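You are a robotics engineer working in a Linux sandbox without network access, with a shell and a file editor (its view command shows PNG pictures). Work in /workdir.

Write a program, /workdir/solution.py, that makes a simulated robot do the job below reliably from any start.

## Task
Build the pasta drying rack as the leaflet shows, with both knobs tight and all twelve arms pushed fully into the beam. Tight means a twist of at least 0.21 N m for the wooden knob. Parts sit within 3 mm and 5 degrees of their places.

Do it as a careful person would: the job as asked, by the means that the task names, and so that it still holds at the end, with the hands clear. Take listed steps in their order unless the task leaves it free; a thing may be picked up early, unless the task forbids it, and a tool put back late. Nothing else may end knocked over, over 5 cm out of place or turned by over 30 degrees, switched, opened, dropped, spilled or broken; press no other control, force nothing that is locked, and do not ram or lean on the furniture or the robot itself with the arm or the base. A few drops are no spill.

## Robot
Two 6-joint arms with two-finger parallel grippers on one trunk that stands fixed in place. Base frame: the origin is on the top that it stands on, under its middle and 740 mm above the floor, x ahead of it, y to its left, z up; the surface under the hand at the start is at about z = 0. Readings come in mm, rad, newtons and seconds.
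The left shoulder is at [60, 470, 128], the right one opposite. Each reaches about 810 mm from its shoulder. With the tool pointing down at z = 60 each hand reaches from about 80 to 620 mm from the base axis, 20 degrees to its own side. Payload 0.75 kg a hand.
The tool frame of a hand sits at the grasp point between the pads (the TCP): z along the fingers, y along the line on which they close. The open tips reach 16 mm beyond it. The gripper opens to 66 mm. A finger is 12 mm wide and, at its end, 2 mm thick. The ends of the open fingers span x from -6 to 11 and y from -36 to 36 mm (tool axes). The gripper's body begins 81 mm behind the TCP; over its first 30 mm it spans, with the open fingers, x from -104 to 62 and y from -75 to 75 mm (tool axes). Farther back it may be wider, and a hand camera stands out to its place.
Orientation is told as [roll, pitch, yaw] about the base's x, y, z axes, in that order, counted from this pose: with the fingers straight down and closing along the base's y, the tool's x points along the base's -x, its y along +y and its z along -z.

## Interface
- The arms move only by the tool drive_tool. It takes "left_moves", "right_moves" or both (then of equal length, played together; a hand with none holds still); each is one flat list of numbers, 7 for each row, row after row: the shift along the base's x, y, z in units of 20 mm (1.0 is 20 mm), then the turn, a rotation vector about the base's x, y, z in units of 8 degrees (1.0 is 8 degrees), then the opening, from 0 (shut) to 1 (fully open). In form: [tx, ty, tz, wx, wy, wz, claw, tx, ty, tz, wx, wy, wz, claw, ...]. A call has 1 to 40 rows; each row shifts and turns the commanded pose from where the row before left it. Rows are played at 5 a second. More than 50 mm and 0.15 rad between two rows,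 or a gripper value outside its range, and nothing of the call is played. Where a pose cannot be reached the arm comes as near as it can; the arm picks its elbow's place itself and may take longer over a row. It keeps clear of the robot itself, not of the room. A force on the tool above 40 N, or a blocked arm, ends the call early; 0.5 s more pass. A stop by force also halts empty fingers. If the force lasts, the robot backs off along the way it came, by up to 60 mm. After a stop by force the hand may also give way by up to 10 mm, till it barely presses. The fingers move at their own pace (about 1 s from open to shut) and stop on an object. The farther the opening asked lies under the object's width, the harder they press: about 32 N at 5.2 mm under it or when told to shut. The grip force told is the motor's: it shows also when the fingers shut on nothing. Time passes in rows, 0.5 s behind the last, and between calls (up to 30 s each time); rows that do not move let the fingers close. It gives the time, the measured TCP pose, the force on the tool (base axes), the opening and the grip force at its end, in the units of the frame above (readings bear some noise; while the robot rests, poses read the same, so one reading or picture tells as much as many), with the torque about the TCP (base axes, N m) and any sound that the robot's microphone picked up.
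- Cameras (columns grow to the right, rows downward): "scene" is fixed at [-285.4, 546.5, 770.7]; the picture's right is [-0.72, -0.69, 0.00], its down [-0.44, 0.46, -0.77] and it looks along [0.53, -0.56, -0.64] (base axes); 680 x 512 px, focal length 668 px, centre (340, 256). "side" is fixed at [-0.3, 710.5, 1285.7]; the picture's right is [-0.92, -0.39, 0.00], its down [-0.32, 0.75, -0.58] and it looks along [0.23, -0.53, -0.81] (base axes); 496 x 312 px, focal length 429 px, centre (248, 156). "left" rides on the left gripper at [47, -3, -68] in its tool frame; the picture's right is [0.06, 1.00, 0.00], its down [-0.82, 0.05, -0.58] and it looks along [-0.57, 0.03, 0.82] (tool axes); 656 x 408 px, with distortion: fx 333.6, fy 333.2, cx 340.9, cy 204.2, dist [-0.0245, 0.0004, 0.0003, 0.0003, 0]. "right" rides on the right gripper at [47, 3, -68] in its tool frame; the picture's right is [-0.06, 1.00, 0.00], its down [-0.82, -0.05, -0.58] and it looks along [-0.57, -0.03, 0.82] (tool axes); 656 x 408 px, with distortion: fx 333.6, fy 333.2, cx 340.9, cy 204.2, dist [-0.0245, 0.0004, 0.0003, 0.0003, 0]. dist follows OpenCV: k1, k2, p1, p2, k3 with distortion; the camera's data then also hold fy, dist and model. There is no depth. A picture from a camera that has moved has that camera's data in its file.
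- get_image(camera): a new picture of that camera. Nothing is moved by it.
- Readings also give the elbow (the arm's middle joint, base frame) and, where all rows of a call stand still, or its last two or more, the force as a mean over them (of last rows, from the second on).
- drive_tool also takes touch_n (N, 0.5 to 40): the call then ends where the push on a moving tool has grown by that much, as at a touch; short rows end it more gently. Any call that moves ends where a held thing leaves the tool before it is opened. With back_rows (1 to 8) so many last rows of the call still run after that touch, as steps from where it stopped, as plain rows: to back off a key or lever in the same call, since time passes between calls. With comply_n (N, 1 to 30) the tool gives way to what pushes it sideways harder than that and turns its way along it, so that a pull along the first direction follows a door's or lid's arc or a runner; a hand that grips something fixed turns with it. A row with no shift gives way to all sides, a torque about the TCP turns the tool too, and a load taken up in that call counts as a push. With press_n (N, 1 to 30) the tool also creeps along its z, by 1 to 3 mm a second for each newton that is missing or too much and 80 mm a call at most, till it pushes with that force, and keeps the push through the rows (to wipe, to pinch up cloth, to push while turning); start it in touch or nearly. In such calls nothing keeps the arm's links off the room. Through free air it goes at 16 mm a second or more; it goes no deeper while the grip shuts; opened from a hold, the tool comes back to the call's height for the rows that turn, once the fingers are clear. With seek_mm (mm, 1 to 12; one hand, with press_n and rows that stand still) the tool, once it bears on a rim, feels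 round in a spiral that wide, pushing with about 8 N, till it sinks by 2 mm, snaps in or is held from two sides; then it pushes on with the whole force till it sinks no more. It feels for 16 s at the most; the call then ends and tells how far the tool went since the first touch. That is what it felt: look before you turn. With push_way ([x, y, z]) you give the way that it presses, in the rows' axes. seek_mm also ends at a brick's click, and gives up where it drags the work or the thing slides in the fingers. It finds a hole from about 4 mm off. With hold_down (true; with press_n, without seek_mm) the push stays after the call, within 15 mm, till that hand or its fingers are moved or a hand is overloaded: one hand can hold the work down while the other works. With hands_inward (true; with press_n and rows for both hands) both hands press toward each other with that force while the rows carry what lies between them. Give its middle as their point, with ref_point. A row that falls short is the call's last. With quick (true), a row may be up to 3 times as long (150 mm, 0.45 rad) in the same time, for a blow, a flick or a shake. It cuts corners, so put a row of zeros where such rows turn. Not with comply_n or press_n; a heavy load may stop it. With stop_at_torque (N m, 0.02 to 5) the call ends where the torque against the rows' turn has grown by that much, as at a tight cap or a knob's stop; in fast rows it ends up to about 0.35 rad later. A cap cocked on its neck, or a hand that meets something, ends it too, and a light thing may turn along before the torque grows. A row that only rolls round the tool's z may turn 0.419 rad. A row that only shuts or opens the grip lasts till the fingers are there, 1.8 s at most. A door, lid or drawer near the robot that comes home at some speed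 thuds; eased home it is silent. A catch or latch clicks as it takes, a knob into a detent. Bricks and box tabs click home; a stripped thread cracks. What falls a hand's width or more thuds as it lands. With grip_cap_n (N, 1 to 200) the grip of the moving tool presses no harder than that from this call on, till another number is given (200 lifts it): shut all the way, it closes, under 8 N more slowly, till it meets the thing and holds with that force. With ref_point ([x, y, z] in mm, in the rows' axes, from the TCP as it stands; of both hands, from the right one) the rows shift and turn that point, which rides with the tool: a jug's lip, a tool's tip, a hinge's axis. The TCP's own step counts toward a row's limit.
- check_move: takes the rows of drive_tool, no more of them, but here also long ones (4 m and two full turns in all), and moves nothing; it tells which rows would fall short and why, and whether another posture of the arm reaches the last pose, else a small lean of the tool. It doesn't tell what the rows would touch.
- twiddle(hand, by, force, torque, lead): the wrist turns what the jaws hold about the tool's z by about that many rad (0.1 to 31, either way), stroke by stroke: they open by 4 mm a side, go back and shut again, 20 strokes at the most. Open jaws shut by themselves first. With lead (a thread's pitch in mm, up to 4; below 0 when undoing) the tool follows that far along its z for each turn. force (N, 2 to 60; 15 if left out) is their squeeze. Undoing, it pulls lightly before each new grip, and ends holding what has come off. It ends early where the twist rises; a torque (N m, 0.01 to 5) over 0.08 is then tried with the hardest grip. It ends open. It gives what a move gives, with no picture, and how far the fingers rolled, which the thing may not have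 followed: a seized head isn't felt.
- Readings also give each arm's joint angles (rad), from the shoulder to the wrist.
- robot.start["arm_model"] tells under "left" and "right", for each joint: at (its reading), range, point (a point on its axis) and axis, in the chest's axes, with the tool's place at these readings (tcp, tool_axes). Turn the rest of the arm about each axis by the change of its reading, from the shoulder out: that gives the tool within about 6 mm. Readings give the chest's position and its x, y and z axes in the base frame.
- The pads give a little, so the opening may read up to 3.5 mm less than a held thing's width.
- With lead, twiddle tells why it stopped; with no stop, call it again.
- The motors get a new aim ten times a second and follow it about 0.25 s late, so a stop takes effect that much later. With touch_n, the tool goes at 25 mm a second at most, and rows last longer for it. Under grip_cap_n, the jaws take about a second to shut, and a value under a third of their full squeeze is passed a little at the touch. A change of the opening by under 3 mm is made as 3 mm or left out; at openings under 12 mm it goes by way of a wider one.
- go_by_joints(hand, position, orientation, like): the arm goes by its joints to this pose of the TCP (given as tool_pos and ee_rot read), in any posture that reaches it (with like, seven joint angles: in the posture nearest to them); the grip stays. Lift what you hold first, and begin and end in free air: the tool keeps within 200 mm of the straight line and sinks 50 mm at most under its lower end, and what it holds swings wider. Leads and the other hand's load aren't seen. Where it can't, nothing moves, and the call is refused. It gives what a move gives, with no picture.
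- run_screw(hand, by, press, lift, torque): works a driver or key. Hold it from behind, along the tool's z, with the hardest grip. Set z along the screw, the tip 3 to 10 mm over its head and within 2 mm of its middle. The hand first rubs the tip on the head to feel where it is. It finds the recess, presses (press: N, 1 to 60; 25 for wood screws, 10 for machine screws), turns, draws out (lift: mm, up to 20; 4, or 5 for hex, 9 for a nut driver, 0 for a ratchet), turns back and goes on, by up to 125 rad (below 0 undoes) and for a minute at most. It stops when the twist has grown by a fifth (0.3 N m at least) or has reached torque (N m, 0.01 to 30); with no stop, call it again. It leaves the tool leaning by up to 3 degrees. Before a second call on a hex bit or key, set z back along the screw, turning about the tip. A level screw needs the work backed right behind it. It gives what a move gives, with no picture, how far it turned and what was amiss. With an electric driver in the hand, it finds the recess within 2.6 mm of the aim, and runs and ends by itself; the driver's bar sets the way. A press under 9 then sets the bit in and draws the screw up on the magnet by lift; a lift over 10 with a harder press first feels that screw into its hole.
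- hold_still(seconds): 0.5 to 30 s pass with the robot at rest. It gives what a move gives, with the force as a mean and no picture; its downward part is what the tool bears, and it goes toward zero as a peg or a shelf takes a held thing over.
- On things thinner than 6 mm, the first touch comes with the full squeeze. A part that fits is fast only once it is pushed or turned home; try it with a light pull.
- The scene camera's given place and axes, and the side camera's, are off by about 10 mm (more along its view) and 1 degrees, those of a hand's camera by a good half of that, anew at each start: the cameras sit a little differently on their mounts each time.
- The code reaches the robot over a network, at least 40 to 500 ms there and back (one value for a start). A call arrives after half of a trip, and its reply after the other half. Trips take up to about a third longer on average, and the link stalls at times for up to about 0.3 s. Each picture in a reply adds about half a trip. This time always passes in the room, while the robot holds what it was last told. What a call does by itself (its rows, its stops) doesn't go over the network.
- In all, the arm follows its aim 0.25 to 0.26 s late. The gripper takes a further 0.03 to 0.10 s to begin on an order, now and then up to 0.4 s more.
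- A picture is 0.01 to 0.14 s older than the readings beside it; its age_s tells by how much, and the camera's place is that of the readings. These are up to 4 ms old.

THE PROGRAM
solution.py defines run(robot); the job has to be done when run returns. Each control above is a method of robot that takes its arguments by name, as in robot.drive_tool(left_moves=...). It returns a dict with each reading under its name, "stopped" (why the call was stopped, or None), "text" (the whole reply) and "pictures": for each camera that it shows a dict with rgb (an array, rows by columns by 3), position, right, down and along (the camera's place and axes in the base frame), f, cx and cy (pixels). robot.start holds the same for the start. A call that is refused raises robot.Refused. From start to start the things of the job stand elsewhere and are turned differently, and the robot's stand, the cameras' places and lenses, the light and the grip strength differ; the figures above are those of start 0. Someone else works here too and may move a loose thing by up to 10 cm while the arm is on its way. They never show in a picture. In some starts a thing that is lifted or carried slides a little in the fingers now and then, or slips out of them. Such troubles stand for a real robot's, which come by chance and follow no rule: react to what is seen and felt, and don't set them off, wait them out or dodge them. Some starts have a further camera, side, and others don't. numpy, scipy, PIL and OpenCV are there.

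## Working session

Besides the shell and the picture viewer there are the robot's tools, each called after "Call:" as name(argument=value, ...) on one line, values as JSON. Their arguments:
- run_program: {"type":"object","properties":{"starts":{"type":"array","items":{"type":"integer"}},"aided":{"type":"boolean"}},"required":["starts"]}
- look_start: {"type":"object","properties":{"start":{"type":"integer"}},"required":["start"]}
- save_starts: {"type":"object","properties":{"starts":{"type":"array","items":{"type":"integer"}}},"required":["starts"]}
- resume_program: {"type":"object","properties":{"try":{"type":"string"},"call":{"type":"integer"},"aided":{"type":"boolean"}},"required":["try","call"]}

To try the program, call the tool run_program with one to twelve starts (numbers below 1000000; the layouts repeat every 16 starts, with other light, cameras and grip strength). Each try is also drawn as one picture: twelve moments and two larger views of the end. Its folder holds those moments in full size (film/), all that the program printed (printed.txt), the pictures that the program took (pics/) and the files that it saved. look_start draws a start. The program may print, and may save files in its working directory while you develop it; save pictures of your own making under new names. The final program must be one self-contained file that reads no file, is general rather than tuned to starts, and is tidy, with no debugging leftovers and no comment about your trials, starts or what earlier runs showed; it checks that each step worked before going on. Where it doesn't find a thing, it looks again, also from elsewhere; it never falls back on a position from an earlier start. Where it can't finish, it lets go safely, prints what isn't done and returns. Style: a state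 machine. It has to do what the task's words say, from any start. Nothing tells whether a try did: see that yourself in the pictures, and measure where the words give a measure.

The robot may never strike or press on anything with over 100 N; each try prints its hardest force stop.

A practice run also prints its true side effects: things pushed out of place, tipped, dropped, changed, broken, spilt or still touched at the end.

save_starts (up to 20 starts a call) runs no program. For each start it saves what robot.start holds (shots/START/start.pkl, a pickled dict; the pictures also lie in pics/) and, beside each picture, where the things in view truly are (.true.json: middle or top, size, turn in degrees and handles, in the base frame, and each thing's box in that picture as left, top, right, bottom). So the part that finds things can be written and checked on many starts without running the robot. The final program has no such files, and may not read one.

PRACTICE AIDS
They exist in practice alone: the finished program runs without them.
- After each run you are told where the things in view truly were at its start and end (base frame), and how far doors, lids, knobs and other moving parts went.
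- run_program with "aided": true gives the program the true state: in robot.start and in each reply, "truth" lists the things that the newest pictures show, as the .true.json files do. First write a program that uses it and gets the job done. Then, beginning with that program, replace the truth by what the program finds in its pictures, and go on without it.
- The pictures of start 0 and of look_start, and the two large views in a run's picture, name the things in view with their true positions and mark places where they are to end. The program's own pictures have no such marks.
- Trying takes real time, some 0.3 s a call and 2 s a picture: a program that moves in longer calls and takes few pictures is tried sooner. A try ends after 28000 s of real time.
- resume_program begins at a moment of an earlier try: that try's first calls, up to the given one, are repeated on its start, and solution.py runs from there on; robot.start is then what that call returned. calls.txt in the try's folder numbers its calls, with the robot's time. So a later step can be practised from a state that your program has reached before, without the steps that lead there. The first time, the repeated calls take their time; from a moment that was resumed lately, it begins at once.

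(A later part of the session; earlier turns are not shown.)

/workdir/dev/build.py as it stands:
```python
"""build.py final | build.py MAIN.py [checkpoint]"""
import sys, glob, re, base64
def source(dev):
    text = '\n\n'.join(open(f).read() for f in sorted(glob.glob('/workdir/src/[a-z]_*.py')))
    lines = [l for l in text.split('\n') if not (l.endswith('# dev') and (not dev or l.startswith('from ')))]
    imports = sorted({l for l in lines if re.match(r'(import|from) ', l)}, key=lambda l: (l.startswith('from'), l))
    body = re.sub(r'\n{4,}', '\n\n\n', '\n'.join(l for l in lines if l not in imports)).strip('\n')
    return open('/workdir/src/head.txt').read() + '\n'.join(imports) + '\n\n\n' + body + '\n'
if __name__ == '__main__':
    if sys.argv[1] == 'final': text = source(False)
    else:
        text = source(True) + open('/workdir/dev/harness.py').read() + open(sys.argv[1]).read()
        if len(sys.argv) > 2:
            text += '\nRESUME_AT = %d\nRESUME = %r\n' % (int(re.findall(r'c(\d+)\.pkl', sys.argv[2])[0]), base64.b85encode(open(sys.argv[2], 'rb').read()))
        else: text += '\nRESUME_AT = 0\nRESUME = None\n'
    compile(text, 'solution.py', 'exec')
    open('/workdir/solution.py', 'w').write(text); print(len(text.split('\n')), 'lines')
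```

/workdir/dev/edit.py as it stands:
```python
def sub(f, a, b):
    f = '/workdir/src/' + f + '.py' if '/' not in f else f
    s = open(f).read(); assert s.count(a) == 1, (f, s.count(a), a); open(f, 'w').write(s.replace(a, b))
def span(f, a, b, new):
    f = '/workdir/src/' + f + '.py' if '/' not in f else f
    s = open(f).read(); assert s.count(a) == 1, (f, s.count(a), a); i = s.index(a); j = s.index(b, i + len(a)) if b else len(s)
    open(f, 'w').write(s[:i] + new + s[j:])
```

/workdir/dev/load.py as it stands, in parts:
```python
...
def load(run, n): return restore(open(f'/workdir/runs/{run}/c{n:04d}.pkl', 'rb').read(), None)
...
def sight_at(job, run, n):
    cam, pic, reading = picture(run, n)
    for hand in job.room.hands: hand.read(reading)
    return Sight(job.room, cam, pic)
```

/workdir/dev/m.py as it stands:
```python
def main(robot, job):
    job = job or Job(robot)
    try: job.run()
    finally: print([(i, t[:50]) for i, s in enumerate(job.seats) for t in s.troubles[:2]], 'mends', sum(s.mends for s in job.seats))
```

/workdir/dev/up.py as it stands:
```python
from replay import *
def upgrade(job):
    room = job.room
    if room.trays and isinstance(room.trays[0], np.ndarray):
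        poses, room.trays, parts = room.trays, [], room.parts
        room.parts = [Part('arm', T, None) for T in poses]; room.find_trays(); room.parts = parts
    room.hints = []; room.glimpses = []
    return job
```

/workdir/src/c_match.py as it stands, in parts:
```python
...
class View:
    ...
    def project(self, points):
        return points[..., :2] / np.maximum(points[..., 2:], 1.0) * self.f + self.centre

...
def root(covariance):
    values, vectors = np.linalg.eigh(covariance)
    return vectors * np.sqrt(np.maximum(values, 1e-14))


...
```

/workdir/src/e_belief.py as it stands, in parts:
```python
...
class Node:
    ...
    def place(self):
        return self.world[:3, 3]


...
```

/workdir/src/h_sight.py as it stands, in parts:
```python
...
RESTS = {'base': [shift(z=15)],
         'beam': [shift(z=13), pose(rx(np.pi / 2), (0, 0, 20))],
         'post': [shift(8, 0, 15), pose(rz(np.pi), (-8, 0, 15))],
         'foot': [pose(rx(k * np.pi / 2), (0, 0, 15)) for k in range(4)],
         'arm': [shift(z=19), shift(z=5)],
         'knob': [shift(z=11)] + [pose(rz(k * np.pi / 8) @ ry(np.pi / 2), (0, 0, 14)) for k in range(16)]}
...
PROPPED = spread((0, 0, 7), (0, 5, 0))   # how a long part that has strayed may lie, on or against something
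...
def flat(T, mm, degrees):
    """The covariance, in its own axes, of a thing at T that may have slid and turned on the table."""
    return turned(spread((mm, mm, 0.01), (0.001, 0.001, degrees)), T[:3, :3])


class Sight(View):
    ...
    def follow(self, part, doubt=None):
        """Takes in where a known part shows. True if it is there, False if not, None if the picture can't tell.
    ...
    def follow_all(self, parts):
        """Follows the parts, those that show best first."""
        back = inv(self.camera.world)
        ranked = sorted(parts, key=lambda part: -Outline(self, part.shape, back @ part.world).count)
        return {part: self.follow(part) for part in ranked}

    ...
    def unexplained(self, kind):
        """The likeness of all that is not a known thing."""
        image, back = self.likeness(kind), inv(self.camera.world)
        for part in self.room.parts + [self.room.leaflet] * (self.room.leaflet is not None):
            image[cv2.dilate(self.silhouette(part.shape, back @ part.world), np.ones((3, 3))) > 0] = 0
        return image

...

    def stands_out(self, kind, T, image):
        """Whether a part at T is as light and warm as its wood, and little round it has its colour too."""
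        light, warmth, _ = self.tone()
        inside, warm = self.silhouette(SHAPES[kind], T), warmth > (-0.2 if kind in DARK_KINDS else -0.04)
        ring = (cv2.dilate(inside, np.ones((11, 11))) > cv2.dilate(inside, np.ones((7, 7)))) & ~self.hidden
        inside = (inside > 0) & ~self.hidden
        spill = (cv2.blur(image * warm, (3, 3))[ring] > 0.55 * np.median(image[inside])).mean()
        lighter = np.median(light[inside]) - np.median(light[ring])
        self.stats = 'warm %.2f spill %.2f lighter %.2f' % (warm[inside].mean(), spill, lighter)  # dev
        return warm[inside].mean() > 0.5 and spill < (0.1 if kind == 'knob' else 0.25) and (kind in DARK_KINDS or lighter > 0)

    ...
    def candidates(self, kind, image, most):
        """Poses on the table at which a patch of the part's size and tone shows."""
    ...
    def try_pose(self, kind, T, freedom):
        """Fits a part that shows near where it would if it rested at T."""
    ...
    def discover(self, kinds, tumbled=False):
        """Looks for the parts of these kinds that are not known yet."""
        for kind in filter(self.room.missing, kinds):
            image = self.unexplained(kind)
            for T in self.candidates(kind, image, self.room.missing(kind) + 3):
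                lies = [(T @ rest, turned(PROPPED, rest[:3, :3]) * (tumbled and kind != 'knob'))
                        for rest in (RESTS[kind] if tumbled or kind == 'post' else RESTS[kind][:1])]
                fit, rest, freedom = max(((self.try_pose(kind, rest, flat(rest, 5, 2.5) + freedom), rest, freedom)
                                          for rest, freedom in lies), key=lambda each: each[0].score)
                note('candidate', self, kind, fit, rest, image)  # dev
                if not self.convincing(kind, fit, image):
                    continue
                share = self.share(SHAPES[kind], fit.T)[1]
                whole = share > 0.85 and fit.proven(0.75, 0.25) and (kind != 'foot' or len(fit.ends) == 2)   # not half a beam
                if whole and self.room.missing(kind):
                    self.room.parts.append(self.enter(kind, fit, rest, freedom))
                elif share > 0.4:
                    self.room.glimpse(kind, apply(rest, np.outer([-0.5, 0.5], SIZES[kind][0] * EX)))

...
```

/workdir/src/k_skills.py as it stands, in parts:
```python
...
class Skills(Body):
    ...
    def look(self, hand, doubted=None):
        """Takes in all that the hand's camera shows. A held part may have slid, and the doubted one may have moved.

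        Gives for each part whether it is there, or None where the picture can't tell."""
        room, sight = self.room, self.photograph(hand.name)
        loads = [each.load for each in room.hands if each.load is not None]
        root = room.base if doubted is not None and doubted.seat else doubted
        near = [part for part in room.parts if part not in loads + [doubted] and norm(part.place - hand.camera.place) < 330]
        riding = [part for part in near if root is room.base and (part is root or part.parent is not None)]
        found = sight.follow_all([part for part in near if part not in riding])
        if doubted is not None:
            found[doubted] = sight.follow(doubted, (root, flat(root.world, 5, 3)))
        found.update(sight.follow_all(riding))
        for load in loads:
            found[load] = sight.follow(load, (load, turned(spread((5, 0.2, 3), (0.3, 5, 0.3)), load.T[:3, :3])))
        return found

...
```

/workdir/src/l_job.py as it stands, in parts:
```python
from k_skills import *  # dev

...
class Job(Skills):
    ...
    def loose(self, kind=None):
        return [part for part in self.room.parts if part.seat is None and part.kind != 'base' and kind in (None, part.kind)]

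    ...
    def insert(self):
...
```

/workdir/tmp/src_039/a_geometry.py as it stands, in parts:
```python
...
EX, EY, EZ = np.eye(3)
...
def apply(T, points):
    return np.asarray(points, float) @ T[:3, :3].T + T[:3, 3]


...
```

View /workdir/tmp/m2.jpg

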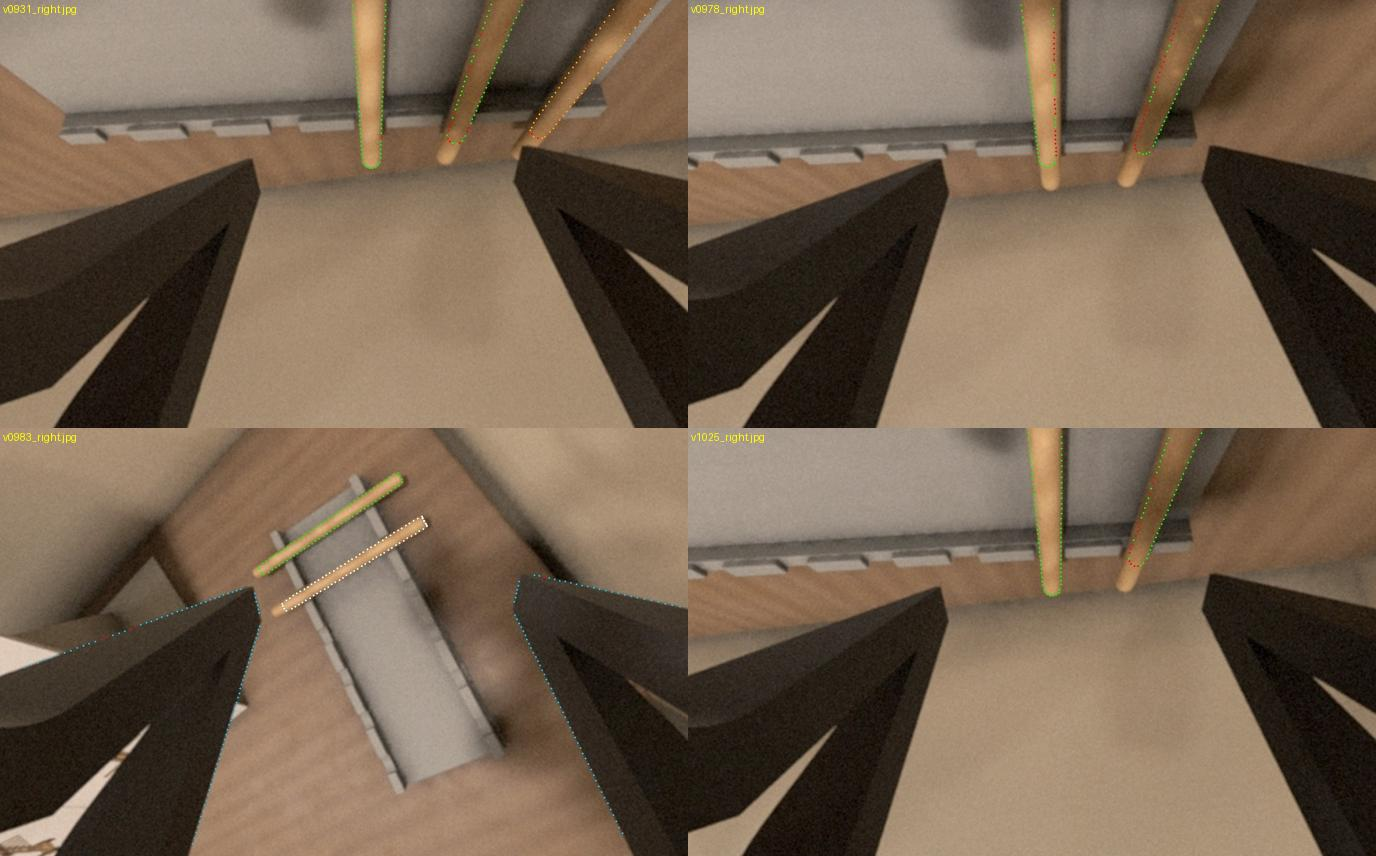

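```bash
cd /workdir && cat dev/load.py && cat > dev/t43.py <<'E'
import sys; sys.path.insert(0,'/workdir/dev')
from load import *
E
sed -n 1,40p dev/t33.py
```

```text
"""from load import *; job = load('017_start14', 326): the current sources with a checkpoint."""
import sys, os, re
sys.path.insert(0, '/workdir/dev')
import build
exec(compile(build.source(True) + open('/workdir/dev/harness.py').read(), 'src', 'exec'), globals())
Dev.out = sys.stdout; Dev.save_pics = False
def load(run, n): return restore(open(f'/workdir/runs/{run}/c{n:04d}.pkl', 'rb').read(), None)
import glob, json
def picture(run, n):
    """The picture of call n, and the last readings before it."""
    log = pickle.load(open(f'/workdir/runs/{run}/log.pkl', 'rb'))
    shots = [(k, kw['camera'], e) for k, c, kw, e in log if c == 'get_image']
    files = sorted(glob.glob(f'/workdir/runs/{run}/pics/*.png'), key=lambda f: int(os.path.basename(f).split('_')[0]))[-len(shots):]
    for (k, cam, e), f in zip(shots, files):
        if k == n:
            assert cam in f, (f, cam)
            return cam, dict(e['pictures'][cam], rgb=cv2.imread(f)[..., ::-1]), [e for j, c, kw, e in log if j <= n and 'left_tool_pos' in e][-1]
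def sight_at(job, run, n):
    cam, pic, reading = picture(run, n)
    for hand in job.room.hands: hand.read(reading)
    return Sight(job.room, cam, pic)
from up import *
import time
for run in sys.argv[1:]:
    st = states(run); out = []; slow = 0
    for k, (n, state, kind, seat) in enumerate(st):
        if k and st[k - 1][1] == 'choose' and state in ('fetch', 'set_aside', 'shift_rack', 'recover'):
            if state == 'recover' and k > 2 and st[k - 2][1] == 'recover': continue
            job = upgrade(load(run, n)); t = time.time()
            try: new = job.choose()
            except Trouble as x: new = str(x)
            slow = max(slow, time.time() - t)
            p = job.plan
            if new != state or new == 'set_aside':
                out.append(f'  {n} {kind}{seat} {state}->{new}' + (' %s %s %s->%s %.0f off %.0f cost %.1f' % (p.part.kind, p.hand.name, p.part.place[:2].round(), p.goal[:2, 3].round(), heading(p.goal) / DEG, p.grasp[0, 3], p.cost) if new == 'set_aside' else ''))
    print(run, 'slowest %.1f' % slow); print(*out, sep='\n')
```

```bash
cd /workdir && cat > dev/e9.py <<'E'
from edit import *
sub('k_skills', """            found[doubted] = sight.follow(doubted, (root, flat(root.world, 5, 3)))
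""", """            found[doubted] = sight.follow(doubted, (root, flat(root.world, 5, 3) + PROPPED * (root.kind == 'arm')))
""")
sub('h_sight', """                                          for rest, freedom in lies), key=lambda each: each[0].score)
""", """                                          for rest, freedom in lies),
                                         key=lambda each: each[0].score - self.runs_on(kind, each[0].T, image))
""")
sub('h_sight', """    def stands_out(self""", '''    def runs_on(self, kind, T, image):
        """Whether the colour of an arm at T goes on past one of its ends: then it truly lies nearer."""
        pixels = self.project(apply(T, np.outer([-80, -66, 80, 66], EX)))
        values = cv2.remap(cv2.blur(image, (3, 3)), pixels[None].astype(np.float32), None, cv2.INTER_LINEAR)[0]
        return kind == 'arm' and any(values[::2] > np.maximum(0.7 * values[1::2], 0.25))

    def stands_out(self''')
E
cd dev && PYTHONPATH=. python3 e9.py && cat > t43.py <<'E'
from load import *
def fix(job):
    for s in job.seats: s.detours = 0
    return job
job = fix(load('039_start28', 975))
s = sight_at(job, '041_start28', 978)
part = job.plan.part
print(part.place, [p.place.round() for p in job.loose()])
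s.follow(part, (part, flat(part.world, 5, 3) + PROPPED)); print(part.place)
job = fix(load('041_start28', 981))
s = sight_at(job, '041_start28', 983)
s.follow_all(job.room.parts)
image = s.unexplained('arm')
for T in s.candidates('arm', image, 1):
    for rest in RESTS['arm']:
        f = s.try_pose('arm', T @ rest, flat(T @ rest, 5, 2.5) + PROPPED)
        print(rest[2, 3], (s.camera.world @ f.T)[:3, 3], f.score, f.proof, f.ends, s.runs_on('arm', f.T, image))
s.discover(['arm'], True); print([p.place.round() for p in job.loose()])
E
python3 t43.py 2>&1 | cut -c1-170
```

```text
[ 576.09 -556.67    3.7 ] [array([ 576., -557.,    4.]), array([ 618., -563.,    3.])]
0   follow right arm 28 n80 s0.99 p1.00 e1.00 ok WIDER [-1.1 8.2 14.5 | 0.0 -1.3 -0.4] chi 7
[ 568.12 -556.18   18.02]
0   follow right arm 29 n80 s0.98 p1.00 e1.00 ok  [2.5 2.4 -1.6 | 0.4 0.1 -0.6] chi 15
19.0 [ 571.9  -554.81   14.82] 0.8723334642344804 1.0 [np.float64(1.0), np.float64(1.0)] False
5.0 [ 576.2  -555.94    0.97] 0.9118346797881062 1.0 [np.float64(1.0), np.float64(1.0)] True
0   candidate right arm [ 570. -554.   19.] s0.96 p1.00 fill 1.00 warm 0.98 spill 0.00 lighter 0.30 share 1.00 FOUND
0   candidate right arm [ 629. -537.    5.] s1.00 p1.00 fill 0.00  share 0.57 
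0   candidate right arm [ 499. -706.    5.] s0.81 p0.81 fill 0.88 warm 0.40 spill 0.02 lighter -0.34 share 0.71 
[array([ 618., -563.,    2.]), array([ 572., -555.,   14.])]
```

```bash
cd /workdir && python3 dev/build.py dev/m.py && rm -rf tmp/src_042 && cp -r src tmp/src_042 && df -h /workdir | tail -1
```

```text
2500 lines
/dev/vda        252G  5.2G   76G   7% /
```

Call:
run_program(starts=[32,33,34,35,36,37,38,39,40,41,42,43])

```text
start 32: the program ran to its end; ended at 2086 s after 1128 calls; force stops 0; side effects: none; picture: runs/042_start32/film.png
truly, at the start (base frame, mm): rack base middle [322.0, -143.0, 15.0], turned 87.0 degrees; cross foot middle [303.0, 68.0, 15.0], turned -2.0 degrees; rack post middle [274.0, -33.0, 15.0], turned -79.0 degrees; cross foot middle [272.0, -328.0, 15.0], turned -5.0 degrees; rack post middle [293.0, -223.0, 15.0], turned -88.0 degrees; rack beam middle [328.0, 127.0, 13.0], turned -90.0 degrees; drying arm middle [228.0, 276.0, 19.0], turned -95.0 degrees; drying arm middle [267.0, 272.0, 19.0], turned -95.0 degrees; drying arm middle [307.0, 269.0, 19.0], turned -95.0 degrees; drying arm middle [347.0, 265.0, 19.0], turned -95.0 degrees; drying arm middle [387.0, 262.0, 19.0], turned -95.0 degrees; drying arm middle [427.0, 259.0, 19.0], turned -95.0 degrees; drying arm middle [266.0, -515.0, 19.0], turned -96.0 degrees; drying arm middle [306.0, -519.0, 19.0], turned -96.0 degrees; drying arm middle [346.0, -523.0, 19.0], turned -96.0 degrees; drying arm middle [386.0, -527.0, 19.0], turned -96.0 degrees
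truly, at the end (base frame, mm): rack base middle [236.0, -88.0, 15.0], turned 94.0 degrees; cross foot middle [132.0, -95.0, 15.0], turned -86.0 degrees; rack post middle [282.0, -85.0, 139.0], turned 4.0 degrees; cross foot middle [342.0, -81.0, 15.0], turned 94.0 degrees; rack post middle [191.0, -91.0, 139.0], turned -86.0 degrees; rack beam middle [236.0, -88.0, 243.0], turned -85.0 degrees; drying arm middle [349.0, -2.0, 239.0], turned 91.0 degrees; drying arm middle [299.0, -6.0, 239.0], turned 95.0 degrees; drying arm middle [253.0, -9.0, 239.0], turned 95.0 degrees; drying arm middle [207.0, -13.0, 239.0], turned 94.0 degrees; drying arm middle [115.0, -21.0, 239.0], turned -85.0 degrees; drying arm middle [161.0, -17.0, 239.0], turned 94.0 degrees; drying arm middle [358.0, -156.0, 239.0], turned 95.0 degrees; drying arm middle [312.0, -160.0, 239.0], turned 95.0 degrees; drying arm middle [266.0, -163.0, 239.0], turned 95.0 degrees; drying arm middle [221.0, -167.0, 239.0], turned 95.0 degrees
The rack is built.
[] mends 0
calls 1128 real 2488 s, cpu 180 s

start 33: the program ran to its end; ended at 2147 s after 1206 calls; force stops 0; side effects: none; picture: runs/042_start33/film.png
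truly, at the start (base frame, mm): rack base middle [335.0, -86.0, 15.0], turned -89.0 degrees; cross foot middle [145.0, -4.0, 15.0], turned -90.0 degrees; rack post middle [326.0, 20.0, 15.0], turned -101.0 degrees; cross foot middle [326.0, -317.0, 15.0], turned -8.0 degrees; rack post middle [301.0, -182.0, 15.0], turned -85.0 degrees; rack beam middle [371.0, 123.0, 13.0], turned -92.0 degrees; drying arm middle [221.0, 281.0, 19.0], turned -93.0 degrees; drying arm middle [260.0, 279.0, 19.0], turned -93.0 degrees; drying arm middle [300.0, 277.0, 19.0], turned -93.0 degrees; drying arm middle [340.0, 275.0, 19.0], turned -93.0 degrees; drying arm middle [380.0, 274.0, 19.0], turned -93.0 degrees; drying arm middle [420.0, 272.0, 19.0], turned -93.0 degrees; drying arm middle [228.0, -506.0, 19.0], turned -95.0 degrees; drying arm middle [268.0, -510.0, 19.0], turned -95.0 degrees; drying arm middle [307.0, -514.0, 19.0], turned -95.0 degrees; drying arm middle [347.0, -517.0, 19.0], turned -95.0 degrees
truly, at the end (base frame, mm): rack base middle [232.0, -88.0, 15.0], turned -85.0 degrees; cross foot middle [128.0, -97.0, 15.0], turned -85.0 degrees; rack post middle [186.0, -92.0, 139.0], turned -176.0 degrees; cross foot middle [337.0, -78.0, 15.0], turned -85.0 degrees; rack post middle [278.0, -83.0, 139.0], turned 5.0 degrees; rack beam middle [233.0, -88.0, 243.0], turned 96.0 degrees; drying arm middle [341.0, 0.0, 239.0], turned 95.0 degrees; drying arm middle [294.0, -5.0, 239.0], turned 95.0 degrees; drying arm middle [248.0, -9.0, 239.0], turned 96.0 degrees; drying arm middle [203.0, -14.0, 239.0], turned 95.0 degrees; drying arm middle [157.0, -18.0, 239.0], turned 96.0 degrees; drying arm middle [111.0, -23.0, 239.0], turned 96.0 degrees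; drying arm middle [228.0, -506.0, 19.0], turned -95.0 degrees; drying arm middle [310.0, -158.0, 239.0], turned 96.0 degrees; drying arm middle [173.0, -172.0, 241.0], turned 96.0 degrees; drying arm middle [264.0, -163.0, 239.0], turned 96.0 degrees
Given up, since a move fell short. Not fitted: 1 x arm.
[(0, 'the foot is not where it was'), (2, 'the post does not go in'), (15, 'a move fell short'), (18, 'a move fell short'), (18, 'a move fell short')] mends 0
calls 1206 real 2367 s, cpu 175 s

start 34: the program ran to its end; ended at 2178 s after 1124 calls; force stops 0; side effects: none; picture: runs/042_start34/film.png
truly, at the start (base frame, mm): rack base middle [344.0, -158.0, 15.0], turned 100.0 degrees; cross foot middle [104.0, -86.0, 15.0], turned 11.0 degrees; rack post middle [365.0, -57.0, 15.0], turned -90.0 degrees; cross foot middle [420.0, -339.0, 15.0], turned 14.0 degrees; rack post middle [276.0, -260.0, 15.0], turned -93.0 degrees; rack beam middle [382.0, 80.0, 13.0], turned -91.0 degrees; drying arm middle [280.0, 230.0, 19.0], turned -100.0 degrees; drying arm middle [319.0, 223.0, 19.0], turned -100.0 degrees; drying arm middle [359.0, 216.0, 19.0], turned -100.0 degrees; drying arm middle [398.0, 210.0, 19.0], turned -100.0 degrees; drying arm middle [438.0, 203.0, 19.0], turned -100.0 degrees; drying arm middle [477.0, 196.0, 19.0], turned -100.0 degrees; drying arm middle [252.0, -587.0, 19.0], turned -87.0 degrees; drying arm middle [292.0, -585.0, 19.0], turned -87.0 degrees; drying arm middle [332.0, -583.0, 19.0], turned -87.0 degrees; drying arm middle [372.0, -580.0, 19.0], turned -87.0 degrees
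truly, at the end (base frame, mm): rack base middle [231.0, -87.0, 15.0], turned 97.0 degrees; cross foot middle [335.0, -75.0, 15.0], turned -83.0 degrees; rack post middle [276.0, -81.0, 139.0], turned 7.0 degrees; cross foot middle [127.0, -100.0, 15.0], turned 97.0 degrees; rack post middle [185.0, -92.0, 139.0], turned -84.0 degrees; rack beam middle [231.0, -87.0, 243.0], turned 96.0 degrees; drying arm middle [337.0, 3.0, 239.0], turned -84.0 degrees; drying arm middle [292.0, -2.0, 239.0], turned -84.0 degrees; drying arm middle [245.0, -7.0, 239.0], turned -84.0 degrees; drying arm middle [154.0, -18.0, 239.0], turned -84.0 degrees; drying arm middle [109.0, -23.0, 239.0], turned -84.0 degrees; drying arm middle [201.0, -13.0, 239.0], turned -84.0 degrees; drying arm middle [354.0, -151.0, 239.0], turned 96.0 degrees; drying arm middle [309.0, -156.0, 239.0], turned 97.0 degrees; drying arm middle [262.0, -161.0, 239.0], turned 96.0 degrees; drying arm middle [217.0, -166.0, 239.0], turned 96.0 degrees
The rack is built.
[(4, 'the beam is not where it was')] mends 0
calls 1124 real 2523 s, cpu 177 s

start 35: the program ran to its end; ended at 471 s after 249 calls; force stops 5, the hardest at 44 N; side effects: none; picture: runs/042_start35/film.png
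truly, at the start (base frame, mm): rack base middle [288.0, -143.0, 15.0], turned -83.0 degrees; cross foot middle [117.0, 91.0, 15.0], turned 86.0 degrees; rack post middle [314.0, 33.0, 15.0], turned -95.0 degrees; cross foot middle [298.0, -363.0, 15.0], turned 3.0 degrees; rack post middle [303.0, -261.0, 15.0], turned -84.0 degrees; rack beam middle [333.0, 116.0, 13.0], turned -93.0 degrees; drying arm middle [297.0, 268.0, 19.0], turned -96.0 degrees; drying arm middle [337.0, 264.0, 19.0], turned -96.0 degrees; drying arm middle [376.0, 259.0, 19.0], turned -96.0 degrees; drying arm middle [416.0, 255.0, 19.0], turned -96.0 degrees; drying arm middle [456.0, 251.0, 19.0], turned -96.0 degrees; drying arm middle [496.0, 246.0, 19.0], turned -96.0 degrees; drying arm middle [294.0, -519.0, 19.0], turned -74.0 degrees; drying arm middle [332.0, -508.0, 19.0], turned -74.0 degrees; drying arm middle [371.0, -496.0, 19.0], turned -74.0 degrees; drying arm middle [409.0, -485.0, 19.0], turned -74.0 degrees
truly, at the end (base frame, mm): rack base middle [305.0, -103.0, 15.0], turned -101.0 degrees; cross foot middle [202.0, -83.0, 15.0], turned 80.0 degrees; rack post middle [307.0, 64.0, 46.0], turned -87.0 degrees; cross foot middle [408.0, -121.0, 15.0], turned 80.0 degrees; rack post middle [393.0, -5.0, 41.0], turned 12.0 degrees; rack beam middle [333.0, 116.0, 13.0], turned -93.0 degrees; drying arm middle [297.0, 268.0, 19.0], turned -96.0 degrees; drying arm middle [337.0, 264.0, 19.0], turned -96.0 degrees; drying arm middle [376.0, 259.0, 19.0], turned -96.0 degrees; drying arm middle [416.0, 255.0, 19.0], turned -96.0 degrees; drying arm middle [456.0, 251.0, 19.0], turned -96.0 degrees; drying arm middle [496.0, 246.0, 19.0], turned -96.0 degrees;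 drying arm middle [294.0, -519.0, 19.0], turned -74.0 degrees; drying arm middle [332.0, -508.0, 19.0], turned -74.0 degrees; drying arm middle [371.0, -496.0, 19.0], turned -74.0 degrees; drying arm middle [409.0, -485.0, 19.0], turned -74.0 degrees
Given up, since the post is not where it was. Not fitted: 2 x post, 1 x beam, 2 x knob, 12 x arm.
[(2, 'the post is not in its seat'), (2, 'the post is not where it should be')] mends 0
calls 249 real 498 s, cpu 41 s

start 36: the program ran to its end; ended at 2049 s after 1142 calls; force stops 0; side effects: none; picture: runs/042_start36/film.png
truly, at the start (base frame, mm): rack base middle [386.0, -146.0, 15.0], turned -91.0 degrees; cross foot middle [216.0, -222.0, 15.0], turned 88.0 degrees; rack post middle [316.0, -27.0, 15.0], turned -90.0 degrees; cross foot middle [389.0, -346.0, 15.0], turned 32.0 degrees; rack post middle [382.0, -234.0, 15.0], turned -87.0 degrees; rack beam middle [221.0, 88.0, 13.0], turned -108.0 degrees; drying arm middle [299.0, 244.0, 19.0], turned -90.0 degrees; drying arm middle [339.0, 244.0, 19.0], turned -90.0 degrees; drying arm middle [379.0, 244.0, 19.0], turned -90.0 degrees; drying arm middle [419.0, 244.0, 19.0], turned -90.0 degrees; drying arm middle [459.0, 244.0, 19.0], turned -90.0 degrees; drying arm middle [499.0, 244.0, 19.0], turned -90.0 degrees; drying arm middle [254.0, -571.0, 19.0], turned -77.0 degrees; drying arm middle [293.0, -562.0, 19.0], turned -77.0 degrees; drying arm middle [332.0, -553.0, 19.0], turned -77.0 degrees; drying arm middle [371.0, -544.0, 19.0], turned -77.0 degrees
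truly, at the end (base frame, mm): rack base middle [240.0, -84.0, 15.0], turned -84.0 degrees; cross foot middle [136.0, -95.0, 15.0], turned 96.0 degrees; rack post middle [194.0, -89.0, 139.0], turned -174.0 degrees; cross foot middle [345.0, -74.0, 15.0], turned -84.0 degrees; rack post middle [286.0, -80.0, 139.0], turned 6.0 degrees; rack beam middle [241.0, -84.0, 243.0], turned 95.0 degrees; drying arm middle [165.0, -13.0, 239.0], turned -85.0 degrees; drying arm middle [256.0, -5.0, 239.0], turned -85.0 degrees; drying arm middle [210.0, -9.0, 239.0], turned -85.0 degrees; drying arm middle [119.0, -17.0, 239.0], turned -85.0 degrees; drying arm middle [303.0, 0.0, 239.0], turned 94.0 degrees; drying arm middle [349.0, 3.0, 239.0], turned 94.0 degrees; drying arm middle [362.0, -151.0, 239.0], turned 95.0 degrees; drying arm middle [316.0, -155.0, 239.0], turned 95.0 degrees; drying arm middle [269.0, -159.0, 239.0], turned 94.0 degrees; drying arm middle [223.0, -163.0, 239.0], turned 94.0 degrees
The rack is built.
[(3, 'the post is not where it was'), (9, 'the arm does not lie in the fingers as it should'), (11, 'the arm is not where it was'), (11, 'the arm is not where it was')] mends 0
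calls 1142 real 2541 s, cpu 183 s

start 37: the program ran to its end; ended at 1908 s after 1119 calls; force stops 0; side effects: none; picture: runs/042_start37/film.png
truly, at the start (base frame, mm): rack base middle [253.0, -182.0, 15.0], turned 87.0 degrees; cross foot middle [137.0, -57.0, 15.0], turned -178.0 degrees; rack post middle [367.0, -66.0, 15.0], turned -95.0 degrees; cross foot middle [296.0, -375.0, 15.0], turned 173.0 degrees; rack post middle [315.0, -305.0, 15.0], turned -85.0 degrees; rack beam middle [371.0, 89.0, 13.0], turned -96.0 degrees; drying arm middle [287.0, 218.0, 19.0], turned -91.0 degrees; drying arm middle [327.0, 218.0, 19.0], turned -91.0 degrees; drying arm middle [367.0, 217.0, 19.0], turned -91.0 degrees; drying arm middle [407.0, 216.0, 19.0], turned -91.0 degrees; drying arm middle [447.0, 215.0, 19.0], turned -91.0 degrees; drying arm middle [487.0, 214.0, 19.0], turned -91.0 degrees; drying arm middle [275.0, -533.0, 19.0], turned -91.0 degrees; drying arm middle [315.0, -534.0, 19.0], turned -91.0 degrees; drying arm middle [355.0, -535.0, 19.0], turned -91.0 degrees; drying arm middle [395.0, -536.0, 19.0], turned -91.0 degrees
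truly, at the end (base frame, mm): rack base middle [234.0, -88.0, 15.0], turned 94.0 degrees; cross foot middle [339.0, -82.0, 15.0], turned -86.0 degrees; rack post middle [188.0, -91.0, 139.0], turned -177.0 degrees; cross foot middle [130.0, -95.0, 15.0], turned -86.0 degrees; rack post middle [280.0, -85.0, 139.0], turned 3.0 degrees; rack beam middle [235.0, -89.0, 243.0], turned 95.0 degrees; drying arm middle [344.0, -1.0, 239.0], turned -86.0 degrees; drying arm middle [297.0, -5.0, 239.0], turned -86.0 degrees; drying arm middle [251.0, -10.0, 239.0], turned -86.0 degrees; drying arm middle [206.0, -13.0, 239.0], turned -86.0 degrees; drying arm middle [159.0, -17.0, 239.0], turned -86.0 degrees; drying arm middle [114.0, -21.0, 239.0], turned -85.0 degrees; drying arm middle [357.0, -156.0, 239.0], turned 96.0 degrees; drying arm middle [310.0, -160.0, 239.0], turned 95.0 degrees; drying arm middle [264.0, -164.0, 239.0], turned 95.0 degrees; drying arm middle [219.0, -167.0, 239.0], turned 96.0 degrees
The rack is built.
[(6, 'a part is nowhere to be seen: knob')] mends 0
calls 1119 real 2225 s, cpu 180 s

start 38: the program ran to its end; ended at 1820 s after 1153 calls; force stops 0; side effects: none; picture: runs/042_start38/film.png
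truly, at the start (base frame, mm): rack base middle [363.0, -162.0, 15.0], turned -82.0 degrees; cross foot middle [583.0, 211.0, 15.0], turned 84.0 degrees; rack post middle [314.0, -27.0, 15.0], turned -109.0 degrees; cross foot middle [398.0, -340.0, 15.0], turned -177.0 degrees; rack post middle [317.0, -272.0, 15.0], turned -93.0 degrees; rack beam middle [128.0, 135.0, 13.0], turned -174.0 degrees; drying arm middle [282.0, 164.0, 19.0], turned -84.0 degrees; drying arm middle [322.0, 168.0, 19.0], turned -84.0 degrees; drying arm middle [362.0, 172.0, 19.0], turned -84.0 degrees; drying arm middle [401.0, 176.0, 19.0], turned -84.0 degrees; drying arm middle [441.0, 180.0, 19.0], turned -84.0 degrees; drying arm middle [481.0, 184.0, 19.0], turned -84.0 degrees; drying arm middle [346.0, -502.0, 19.0], turned -99.0 degrees; drying arm middle [385.0, -508.0, 19.0], turned -99.0 degrees; drying arm middle [425.0, -514.0, 19.0], turned -99.0 degrees; drying arm middle [464.0, -520.0, 19.0], turned -99.0 degrees
truly, at the end (base frame, mm): rack base middle [230.0, -92.0, 15.0], turned -84.0 degrees; cross foot middle [126.0, -104.0, 15.0], turned 96.0 degrees; rack post middle [185.0, -97.0, 139.0], turned -85.0 degrees; cross foot middle [335.0, -81.0, 15.0], turned 96.0 degrees; rack post middle [276.0, -87.0, 139.0], turned 6.0 degrees; rack beam middle [231.0, -93.0, 243.0], turned 96.0 degrees; drying arm middle [337.0, -4.0, 239.0], turned -83.0 degrees; drying arm middle [291.0, -9.0, 239.0], turned -83.0 degrees; drying arm middle [244.0, -14.0, 239.0], turned -83.0 degrees; drying arm middle [200.0, -18.0, 239.0], turned -84.0 degrees; drying arm middle [154.0, -24.0, 239.0], turned -84.0 degrees; drying arm middle [107.0, -29.0, 239.0], turned -83.0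 degrees; drying arm middle [308.0, -162.0, 239.0], turned 96.0 degrees; drying arm middle [263.0, -167.0, 239.0], turned 97.0 degrees; drying arm middle [168.0, -177.0, 239.0], turned 94.0 degrees; drying arm middle [123.0, -183.0, 239.0], turned 95.0 degrees
The rack is built.
[(0, 'the foot is not where it was'), (17, 'the arm does not lie in the fingers as it should'), (17, 'the arm does not lie in the fingers as it should')] mends 0
calls 1153 real 2220 s, cpu 171 s

start 39: the program ran to its end; ended at 1787 s after 1078 calls; force stops 0; side effects: none; picture: runs/042_start39/film.png
truly, at the start (base frame, mm): rack base middle [299.0, -157.0, 15.0], turned -107.0 degrees; cross foot middle [132.0, 234.0, 15.0], turned -123.0 degrees; rack post middle [379.0, -47.0, 15.0], turned -88.0 degrees; cross foot middle [222.0, -358.0, 15.0], turned 178.0 degrees; rack post middle [340.0, -268.0, 15.0], turned -87.0 degrees; rack beam middle [624.0, 205.0, 13.0], turned -5.0 degrees; drying arm middle [257.0, 189.0, 19.0], turned -92.0 degrees; drying arm middle [297.0, 187.0, 19.0], turned -92.0 degrees; drying arm middle [337.0, 186.0, 19.0], turned -92.0 degrees; drying arm middle [377.0, 184.0, 19.0], turned -92.0 degrees; drying arm middle [417.0, 182.0, 19.0], turned -92.0 degrees; drying arm middle [457.0, 180.0, 19.0], turned -92.0 degrees; drying arm middle [231.0, -476.0, 19.0], turned -111.0 degrees; drying arm middle [268.0, -491.0, 19.0], turned -111.0 degrees; drying arm middle [305.0, -505.0, 19.0], turned -111.0 degrees; drying arm middle [343.0, -519.0, 19.0], turned -111.0 degrees
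truly, at the end (base frame, mm): rack base middle [234.0, -88.0, 15.0], turned -87.0 degrees; cross foot middle [130.0, -94.0, 15.0], turned 93.0 degrees; rack post middle [188.0, -90.0, 139.0], turned -177.0 degrees; cross foot middle [339.0, -82.0, 15.0], turned -87.0 degrees; rack post middle [280.0, -85.0, 139.0], turned 3.0 degrees; rack beam middle [235.0, -88.0, 243.0], turned -86.0 degrees; drying arm middle [347.0, -3.0, 239.0], turned -89.0 degrees; drying arm middle [298.0, -6.0, 239.0], turned -86.0 degrees; drying arm middle [251.0, -10.0, 239.0], turned -86.0 degrees; drying arm middle [207.0, -13.0, 239.0], turned -87.0 degrees; drying arm middle [160.0, -16.0, 239.0], turned -86.0 degrees; drying arm middle [113.0, -19.0, 239.0], turned -85.0 degrees; drying arm middle [354.0, -157.0, 239.0], turned 94.0 degrees; drying arm middle [309.0, -160.0, 239.0], turned 94.0 degrees; drying arm middle [263.0, -163.0, 239.0], turned 94.0 degrees; drying arm middle [172.0, -170.0, 239.0], turned 95.0 degrees
The rack is built.
[(3, 'stopped in row 6 (left hand): the held thing left ')] mends 0
calls 1078 real 2152 s, cpu 180 s

start 40: the program ran to its end; ended at 1725 s after 1044 calls; force stops 0; side effects: none; picture: runs/042_start40/film.png
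truly, at the start (base frame, mm): rack base middle [202.0, -143.0, 15.0], turned -98.0 degrees; cross foot middle [399.0, -144.0, 15.0], turned -109.0 degrees; rack post middle [329.0, -2.0, 15.0], turned -90.0 degrees; cross foot middle [381.0, -386.0, 15.0], turned -22.0 degrees; rack post middle [315.0, -271.0, 15.0], turned -89.0 degrees; rack beam middle [287.0, 68.0, 13.0], turned 97.0 degrees; drying arm middle [169.0, 235.0, 19.0], turned -85.0 degrees; drying arm middle [209.0, 238.0, 19.0], turned -85.0 degrees; drying arm middle [249.0, 241.0, 19.0], turned -85.0 degrees; drying arm middle [288.0, 245.0, 19.0], turned -85.0 degrees; drying arm middle [328.0, 248.0, 19.0], turned -85.0 degrees; drying arm middle [368.0, 252.0, 19.0], turned -85.0 degrees; drying arm middle [202.0, -530.0, 19.0], turned -94.0 degrees; drying arm middle [242.0, -533.0, 19.0], turned -94.0 degrees; drying arm middle [282.0, -535.0, 19.0], turned -94.0 degrees; drying arm middle [322.0, -538.0, 19.0], turned -94.0 degrees
truly, at the end (base frame, mm): rack base middle [229.0, -82.0, 15.0], turned -86.0 degrees; cross foot middle [124.0, -90.0, 15.0], turned -86.0 degrees; rack post middle [275.0, -79.0, 139.0], turned -176.0 degrees; cross foot middle [334.0, -75.0, 15.0], turned 94.0 degrees; rack post middle [183.0, -85.0, 139.0], turned -87.0 degrees; rack beam middle [229.0, -82.0, 243.0], turned -86.0 degrees; drying arm middle [339.0, 3.0, 239.0], turned -87.0 degrees; drying arm middle [293.0, 0.0, 239.0], turned -86.0 degrees; drying arm middle [246.0, -4.0, 239.0], turned -86.0 degrees; drying arm middle [200.0, -7.0, 239.0], turned 94.0 degrees; drying arm middle [155.0, -11.0, 239.0], turned 93.0 degrees; drying arm middle [109.0, -14.0, 239.0], turned 94.0 degrees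; drying arm middle [202.0, -530.0, 19.0], turned -94.0 degrees; drying arm middle [303.0, -154.0, 239.0], turned 93.0 degrees; drying arm middle [258.0, -158.0, 239.0], turned 95.0 degrees; drying arm middle [212.0, -161.0, 239.0], turned 95.0 degrees
Given up, since no hand can take the arm. Not fitted: 1 x arm.
[(0, 'the foot is not where it was'), (2, 'no free way for the right arm'), (2, 'no free way for the right arm'), (18, 'no hand can take the arm'), (18, 'no hand can take the arm')] mends 0
calls 1044 real 2064 s, cpu 206 s

start 41: the program ran to its end; ended at 1909 s after 1268 calls; force stops 0; side effects: none; picture: runs/042_start41/film.png
truly, at the start (base frame, mm): rack base middle [375.0, -184.0, 15.0], turned -85.0 degrees; cross foot middle [346.0, 25.0, 15.0], turned -4.0 degrees; rack post middle [362.0, -64.0, 15.0], turned -84.0 degrees; cross foot middle [291.0, -345.0, 15.0], turned 177.0 degrees; rack post middle [341.0, -280.0, 15.0], turned -85.0 degrees; rack beam middle [149.0, 96.0, 13.0], turned -164.0 degrees; drying arm middle [312.0, 236.0, 19.0], turned -85.0 degrees; drying arm middle [352.0, 239.0, 19.0], turned -85.0 degrees; drying arm middle [392.0, 243.0, 19.0], turned -85.0 degrees; drying arm middle [432.0, 246.0, 19.0], turned -85.0 degrees; drying arm middle [472.0, 250.0, 19.0], turned -85.0 degrees; drying arm middle [512.0, 253.0, 19.0], turned -85.0 degrees; drying arm middle [284.0, -480.0, 19.0], turned -119.0 degrees; drying arm middle [319.0, -499.0, 19.0], turned -119.0 degrees; drying arm middle [354.0, -518.0, 19.0], turned -119.0 degrees; drying arm middle [389.0, -538.0, 19.0], turned -119.0 degrees
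truly, at the end (base frame, mm): rack base middle [234.0, -86.0, 15.0], turned -86.0 degrees; cross foot middle [130.0, -95.0, 15.0], turned -86.0 degrees; rack post middle [189.0, -90.0, 139.0], turned 4.0 degrees; cross foot middle [339.0, -78.0, 15.0], turned 94.0 degrees; rack post middle [280.0, -83.0, 139.0], turned 4.0 degrees; rack beam middle [235.0, -87.0, 243.0], turned 95.0 degrees; drying arm middle [205.0, -12.0, 239.0], turned -85.0 degrees; drying arm middle [114.0, -20.0, 239.0], turned -85.0 degrees; drying arm middle [160.0, -16.0, 239.0], turned -86.0 degrees; drying arm middle [251.0, -6.0, 239.0], turned -85.0 degrees; drying arm middle [296.0, -4.0, 239.0], turned 95.0 degrees; drying arm middle [346.0, 1.0, 239.0], turned -88.0 degrees; drying arm middle [357.0, -153.0, 239.0], turned 96.0 degrees; drying arm middle [311.0, -157.0, 239.0], turned 96.0 degrees; drying arm middle [263.0, -162.0, 239.0], turned 94.0 degrees; drying arm middle [219.0, -166.0, 239.0], turned 95.0 degrees
The rack is built.
[(2, 'stopped in row 6 (right hand): the held thing left'), (15, 'the arm does not go in')] mends 0
calls 1268 real 2487 s, cpu 206 s

start 42: the program ran to its end; ended at 1749 s after 1036 calls; force stops 0; side effects: none; picture: runs/042_start42/film.png
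truly, at the start (base frame, mm): rack base middle [388.0, -146.0, 15.0], turned -83.0 degrees; cross foot middle [149.0, -191.0, 15.0], turned -101.0 degrees; rack post middle [379.0, -52.0, 15.0], turned -90.0 degrees; cross foot middle [333.0, -445.0, 15.0], turned 8.0 degrees; rack post middle [377.0, -314.0, 15.0], turned -87.0 degrees; rack beam middle [263.0, 28.0, 13.0], turned -97.0 degrees; drying arm middle [362.0, 179.0, 19.0], turned -73.0 degrees; drying arm middle [400.0, 190.0, 19.0], turned -73.0 degrees; drying arm middle [439.0, 202.0, 19.0], turned -73.0 degrees; drying arm middle [477.0, 214.0, 19.0], turned -73.0 degrees; drying arm middle [515.0, 226.0, 19.0], turned -73.0 degrees; drying arm middle [553.0, 237.0, 19.0], turned -73.0 degrees; drying arm middle [197.0, -568.0, 19.0], turned -94.0 degrees; drying arm middle [236.0, -570.0, 19.0], turned -94.0 degrees; drying arm middle [276.0, -573.0, 19.0], turned -94.0 degrees; drying arm middle [316.0, -576.0, 19.0], turned -94.0 degrees
truly, at the end (base frame, mm): rack base middle [231.0, -84.0, 15.0], turned -84.0 degrees; cross foot middle [335.0, -73.0, 15.0], turned 96.0 degrees; rack post middle [276.0, -79.0, 139.0], turned 6.0 degrees; cross foot middle [127.0, -94.0, 15.0], turned 96.0 degrees; rack post middle [185.0, -88.0, 139.0], turned -84.0 degrees; rack beam middle [231.0, -84.0, 243.0], turned -84.0 degrees; drying arm middle [291.0, 1.0, 239.0], turned -84.0 degrees; drying arm middle [246.0, -5.0, 239.0], turned -84.0 degrees; drying arm middle [201.0, -9.0, 239.0], turned -85.0 degrees; drying arm middle [155.0, -14.0, 239.0], turned -85.0 degrees; drying arm middle [110.0, -19.0, 239.0], turned -84.0 degrees; drying arm middle [341.0, 5.0, 239.0], turned -87.0 degrees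; drying arm middle [196.0, -568.0, 19.0], turned -94.0 degrees; drying arm middle [236.0, -570.0, 19.0], turned -94.0 degrees; drying arm middle [263.0, -158.0, 239.0], turned 97.0 degrees; drying arm middle [217.0, -163.0, 239.0], turned 97.0 degrees
Given up, since a move fell short. Not fitted: 2 x arm.
[(17, 'a move fell short'), (17, 'a move fell short')] mends 0
calls 1036 real 2018 s, cpu 158 s

start 43: the program ran to its end; ended at 2119 s after 1168 calls; force stops 0; side effects: none; picture: runs/042_start43/film.png
truly, at the start (base frame, mm): rack base middle [385.0, -155.0, 15.0], turned -99.0 degrees; cross foot middle [404.0, 1.0, 15.0], turned 5.0 degrees; rack post middle [402.0, -58.0, 15.0], turned -89.0 degrees; cross foot middle [378.0, -393.0, 15.0], turned 178.0 degrees; rack post middle [346.0, -297.0, 15.0], turned -94.0 degrees; rack beam middle [374.0, 71.0, 13.0], turned -95.0 degrees; drying arm middle [356.0, 202.0, 19.0], turned -76.0 degrees; drying arm middle [395.0, 211.0, 19.0], turned -76.0 degrees; drying arm middle [433.0, 221.0, 19.0], turned -76.0 degrees; drying arm middle [472.0, 230.0, 19.0], turned -76.0 degrees; drying arm middle [511.0, 239.0, 19.0], turned -76.0 degrees; drying arm middle [550.0, 249.0, 19.0], turned -76.0 degrees; drying arm middle [225.0, -559.0, 19.0], turned -73.0 degrees; drying arm middle [263.0, -547.0, 19.0], turned -73.0 degrees; drying arm middle [301.0, -535.0, 19.0], turned -73.0 degrees; drying arm middle [340.0, -523.0, 19.0], turned -73.0 degrees
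truly, at the end (base frame, mm): rack base middle [239.0, -88.0, 15.0], turned -85.0 degrees; cross foot middle [135.0, -98.0, 15.0], turned -84.0 degrees; rack post middle [194.0, -92.0, 139.0], turned -85.0 degrees; cross foot middle [344.0, -78.0, 15.0], turned -84.0 degrees; rack post middle [285.0, -83.0, 139.0], turned 5.0 degrees; rack beam middle [239.0, -88.0, 243.0], turned 96.0 degrees; drying arm middle [162.0, -18.0, 239.0], turned 96.0 degrees; drying arm middle [117.0, -23.0, 239.0], turned 96.0 degrees; drying arm middle [254.0, -8.0, 239.0], turned 96.0 degrees; drying arm middle [298.0, -4.0, 239.0], turned -83.0 degrees; drying arm middle [208.0, -14.0, 239.0], turned -84.0 degrees; drying arm middle [349.0, 1.0, 239.0], turned -87.0 degrees; drying arm middle [225.0, -559.0, 19.0], turned -73.0 degrees; drying arm middle [317.0, -157.0, 239.0], turned 97.0 degrees; drying arm middle [270.0, -162.0, 239.0], turned 96.0 degrees; drying arm middle [177.0, -172.0, 239.0], turned 94.0 degrees
Given up, since a move fell short. Not fitted: 1 x arm.
[(1, 'something keeps the fingers from the foot'), (3, 'the post is not where it was'), (12, 'the arm does not go in'), (14, 'the arm is not where it was'), (18, 'a move fell short'), (18, 'a move fell short')] mends 0
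calls 1168 real 2481 s, cpu 185 s
```

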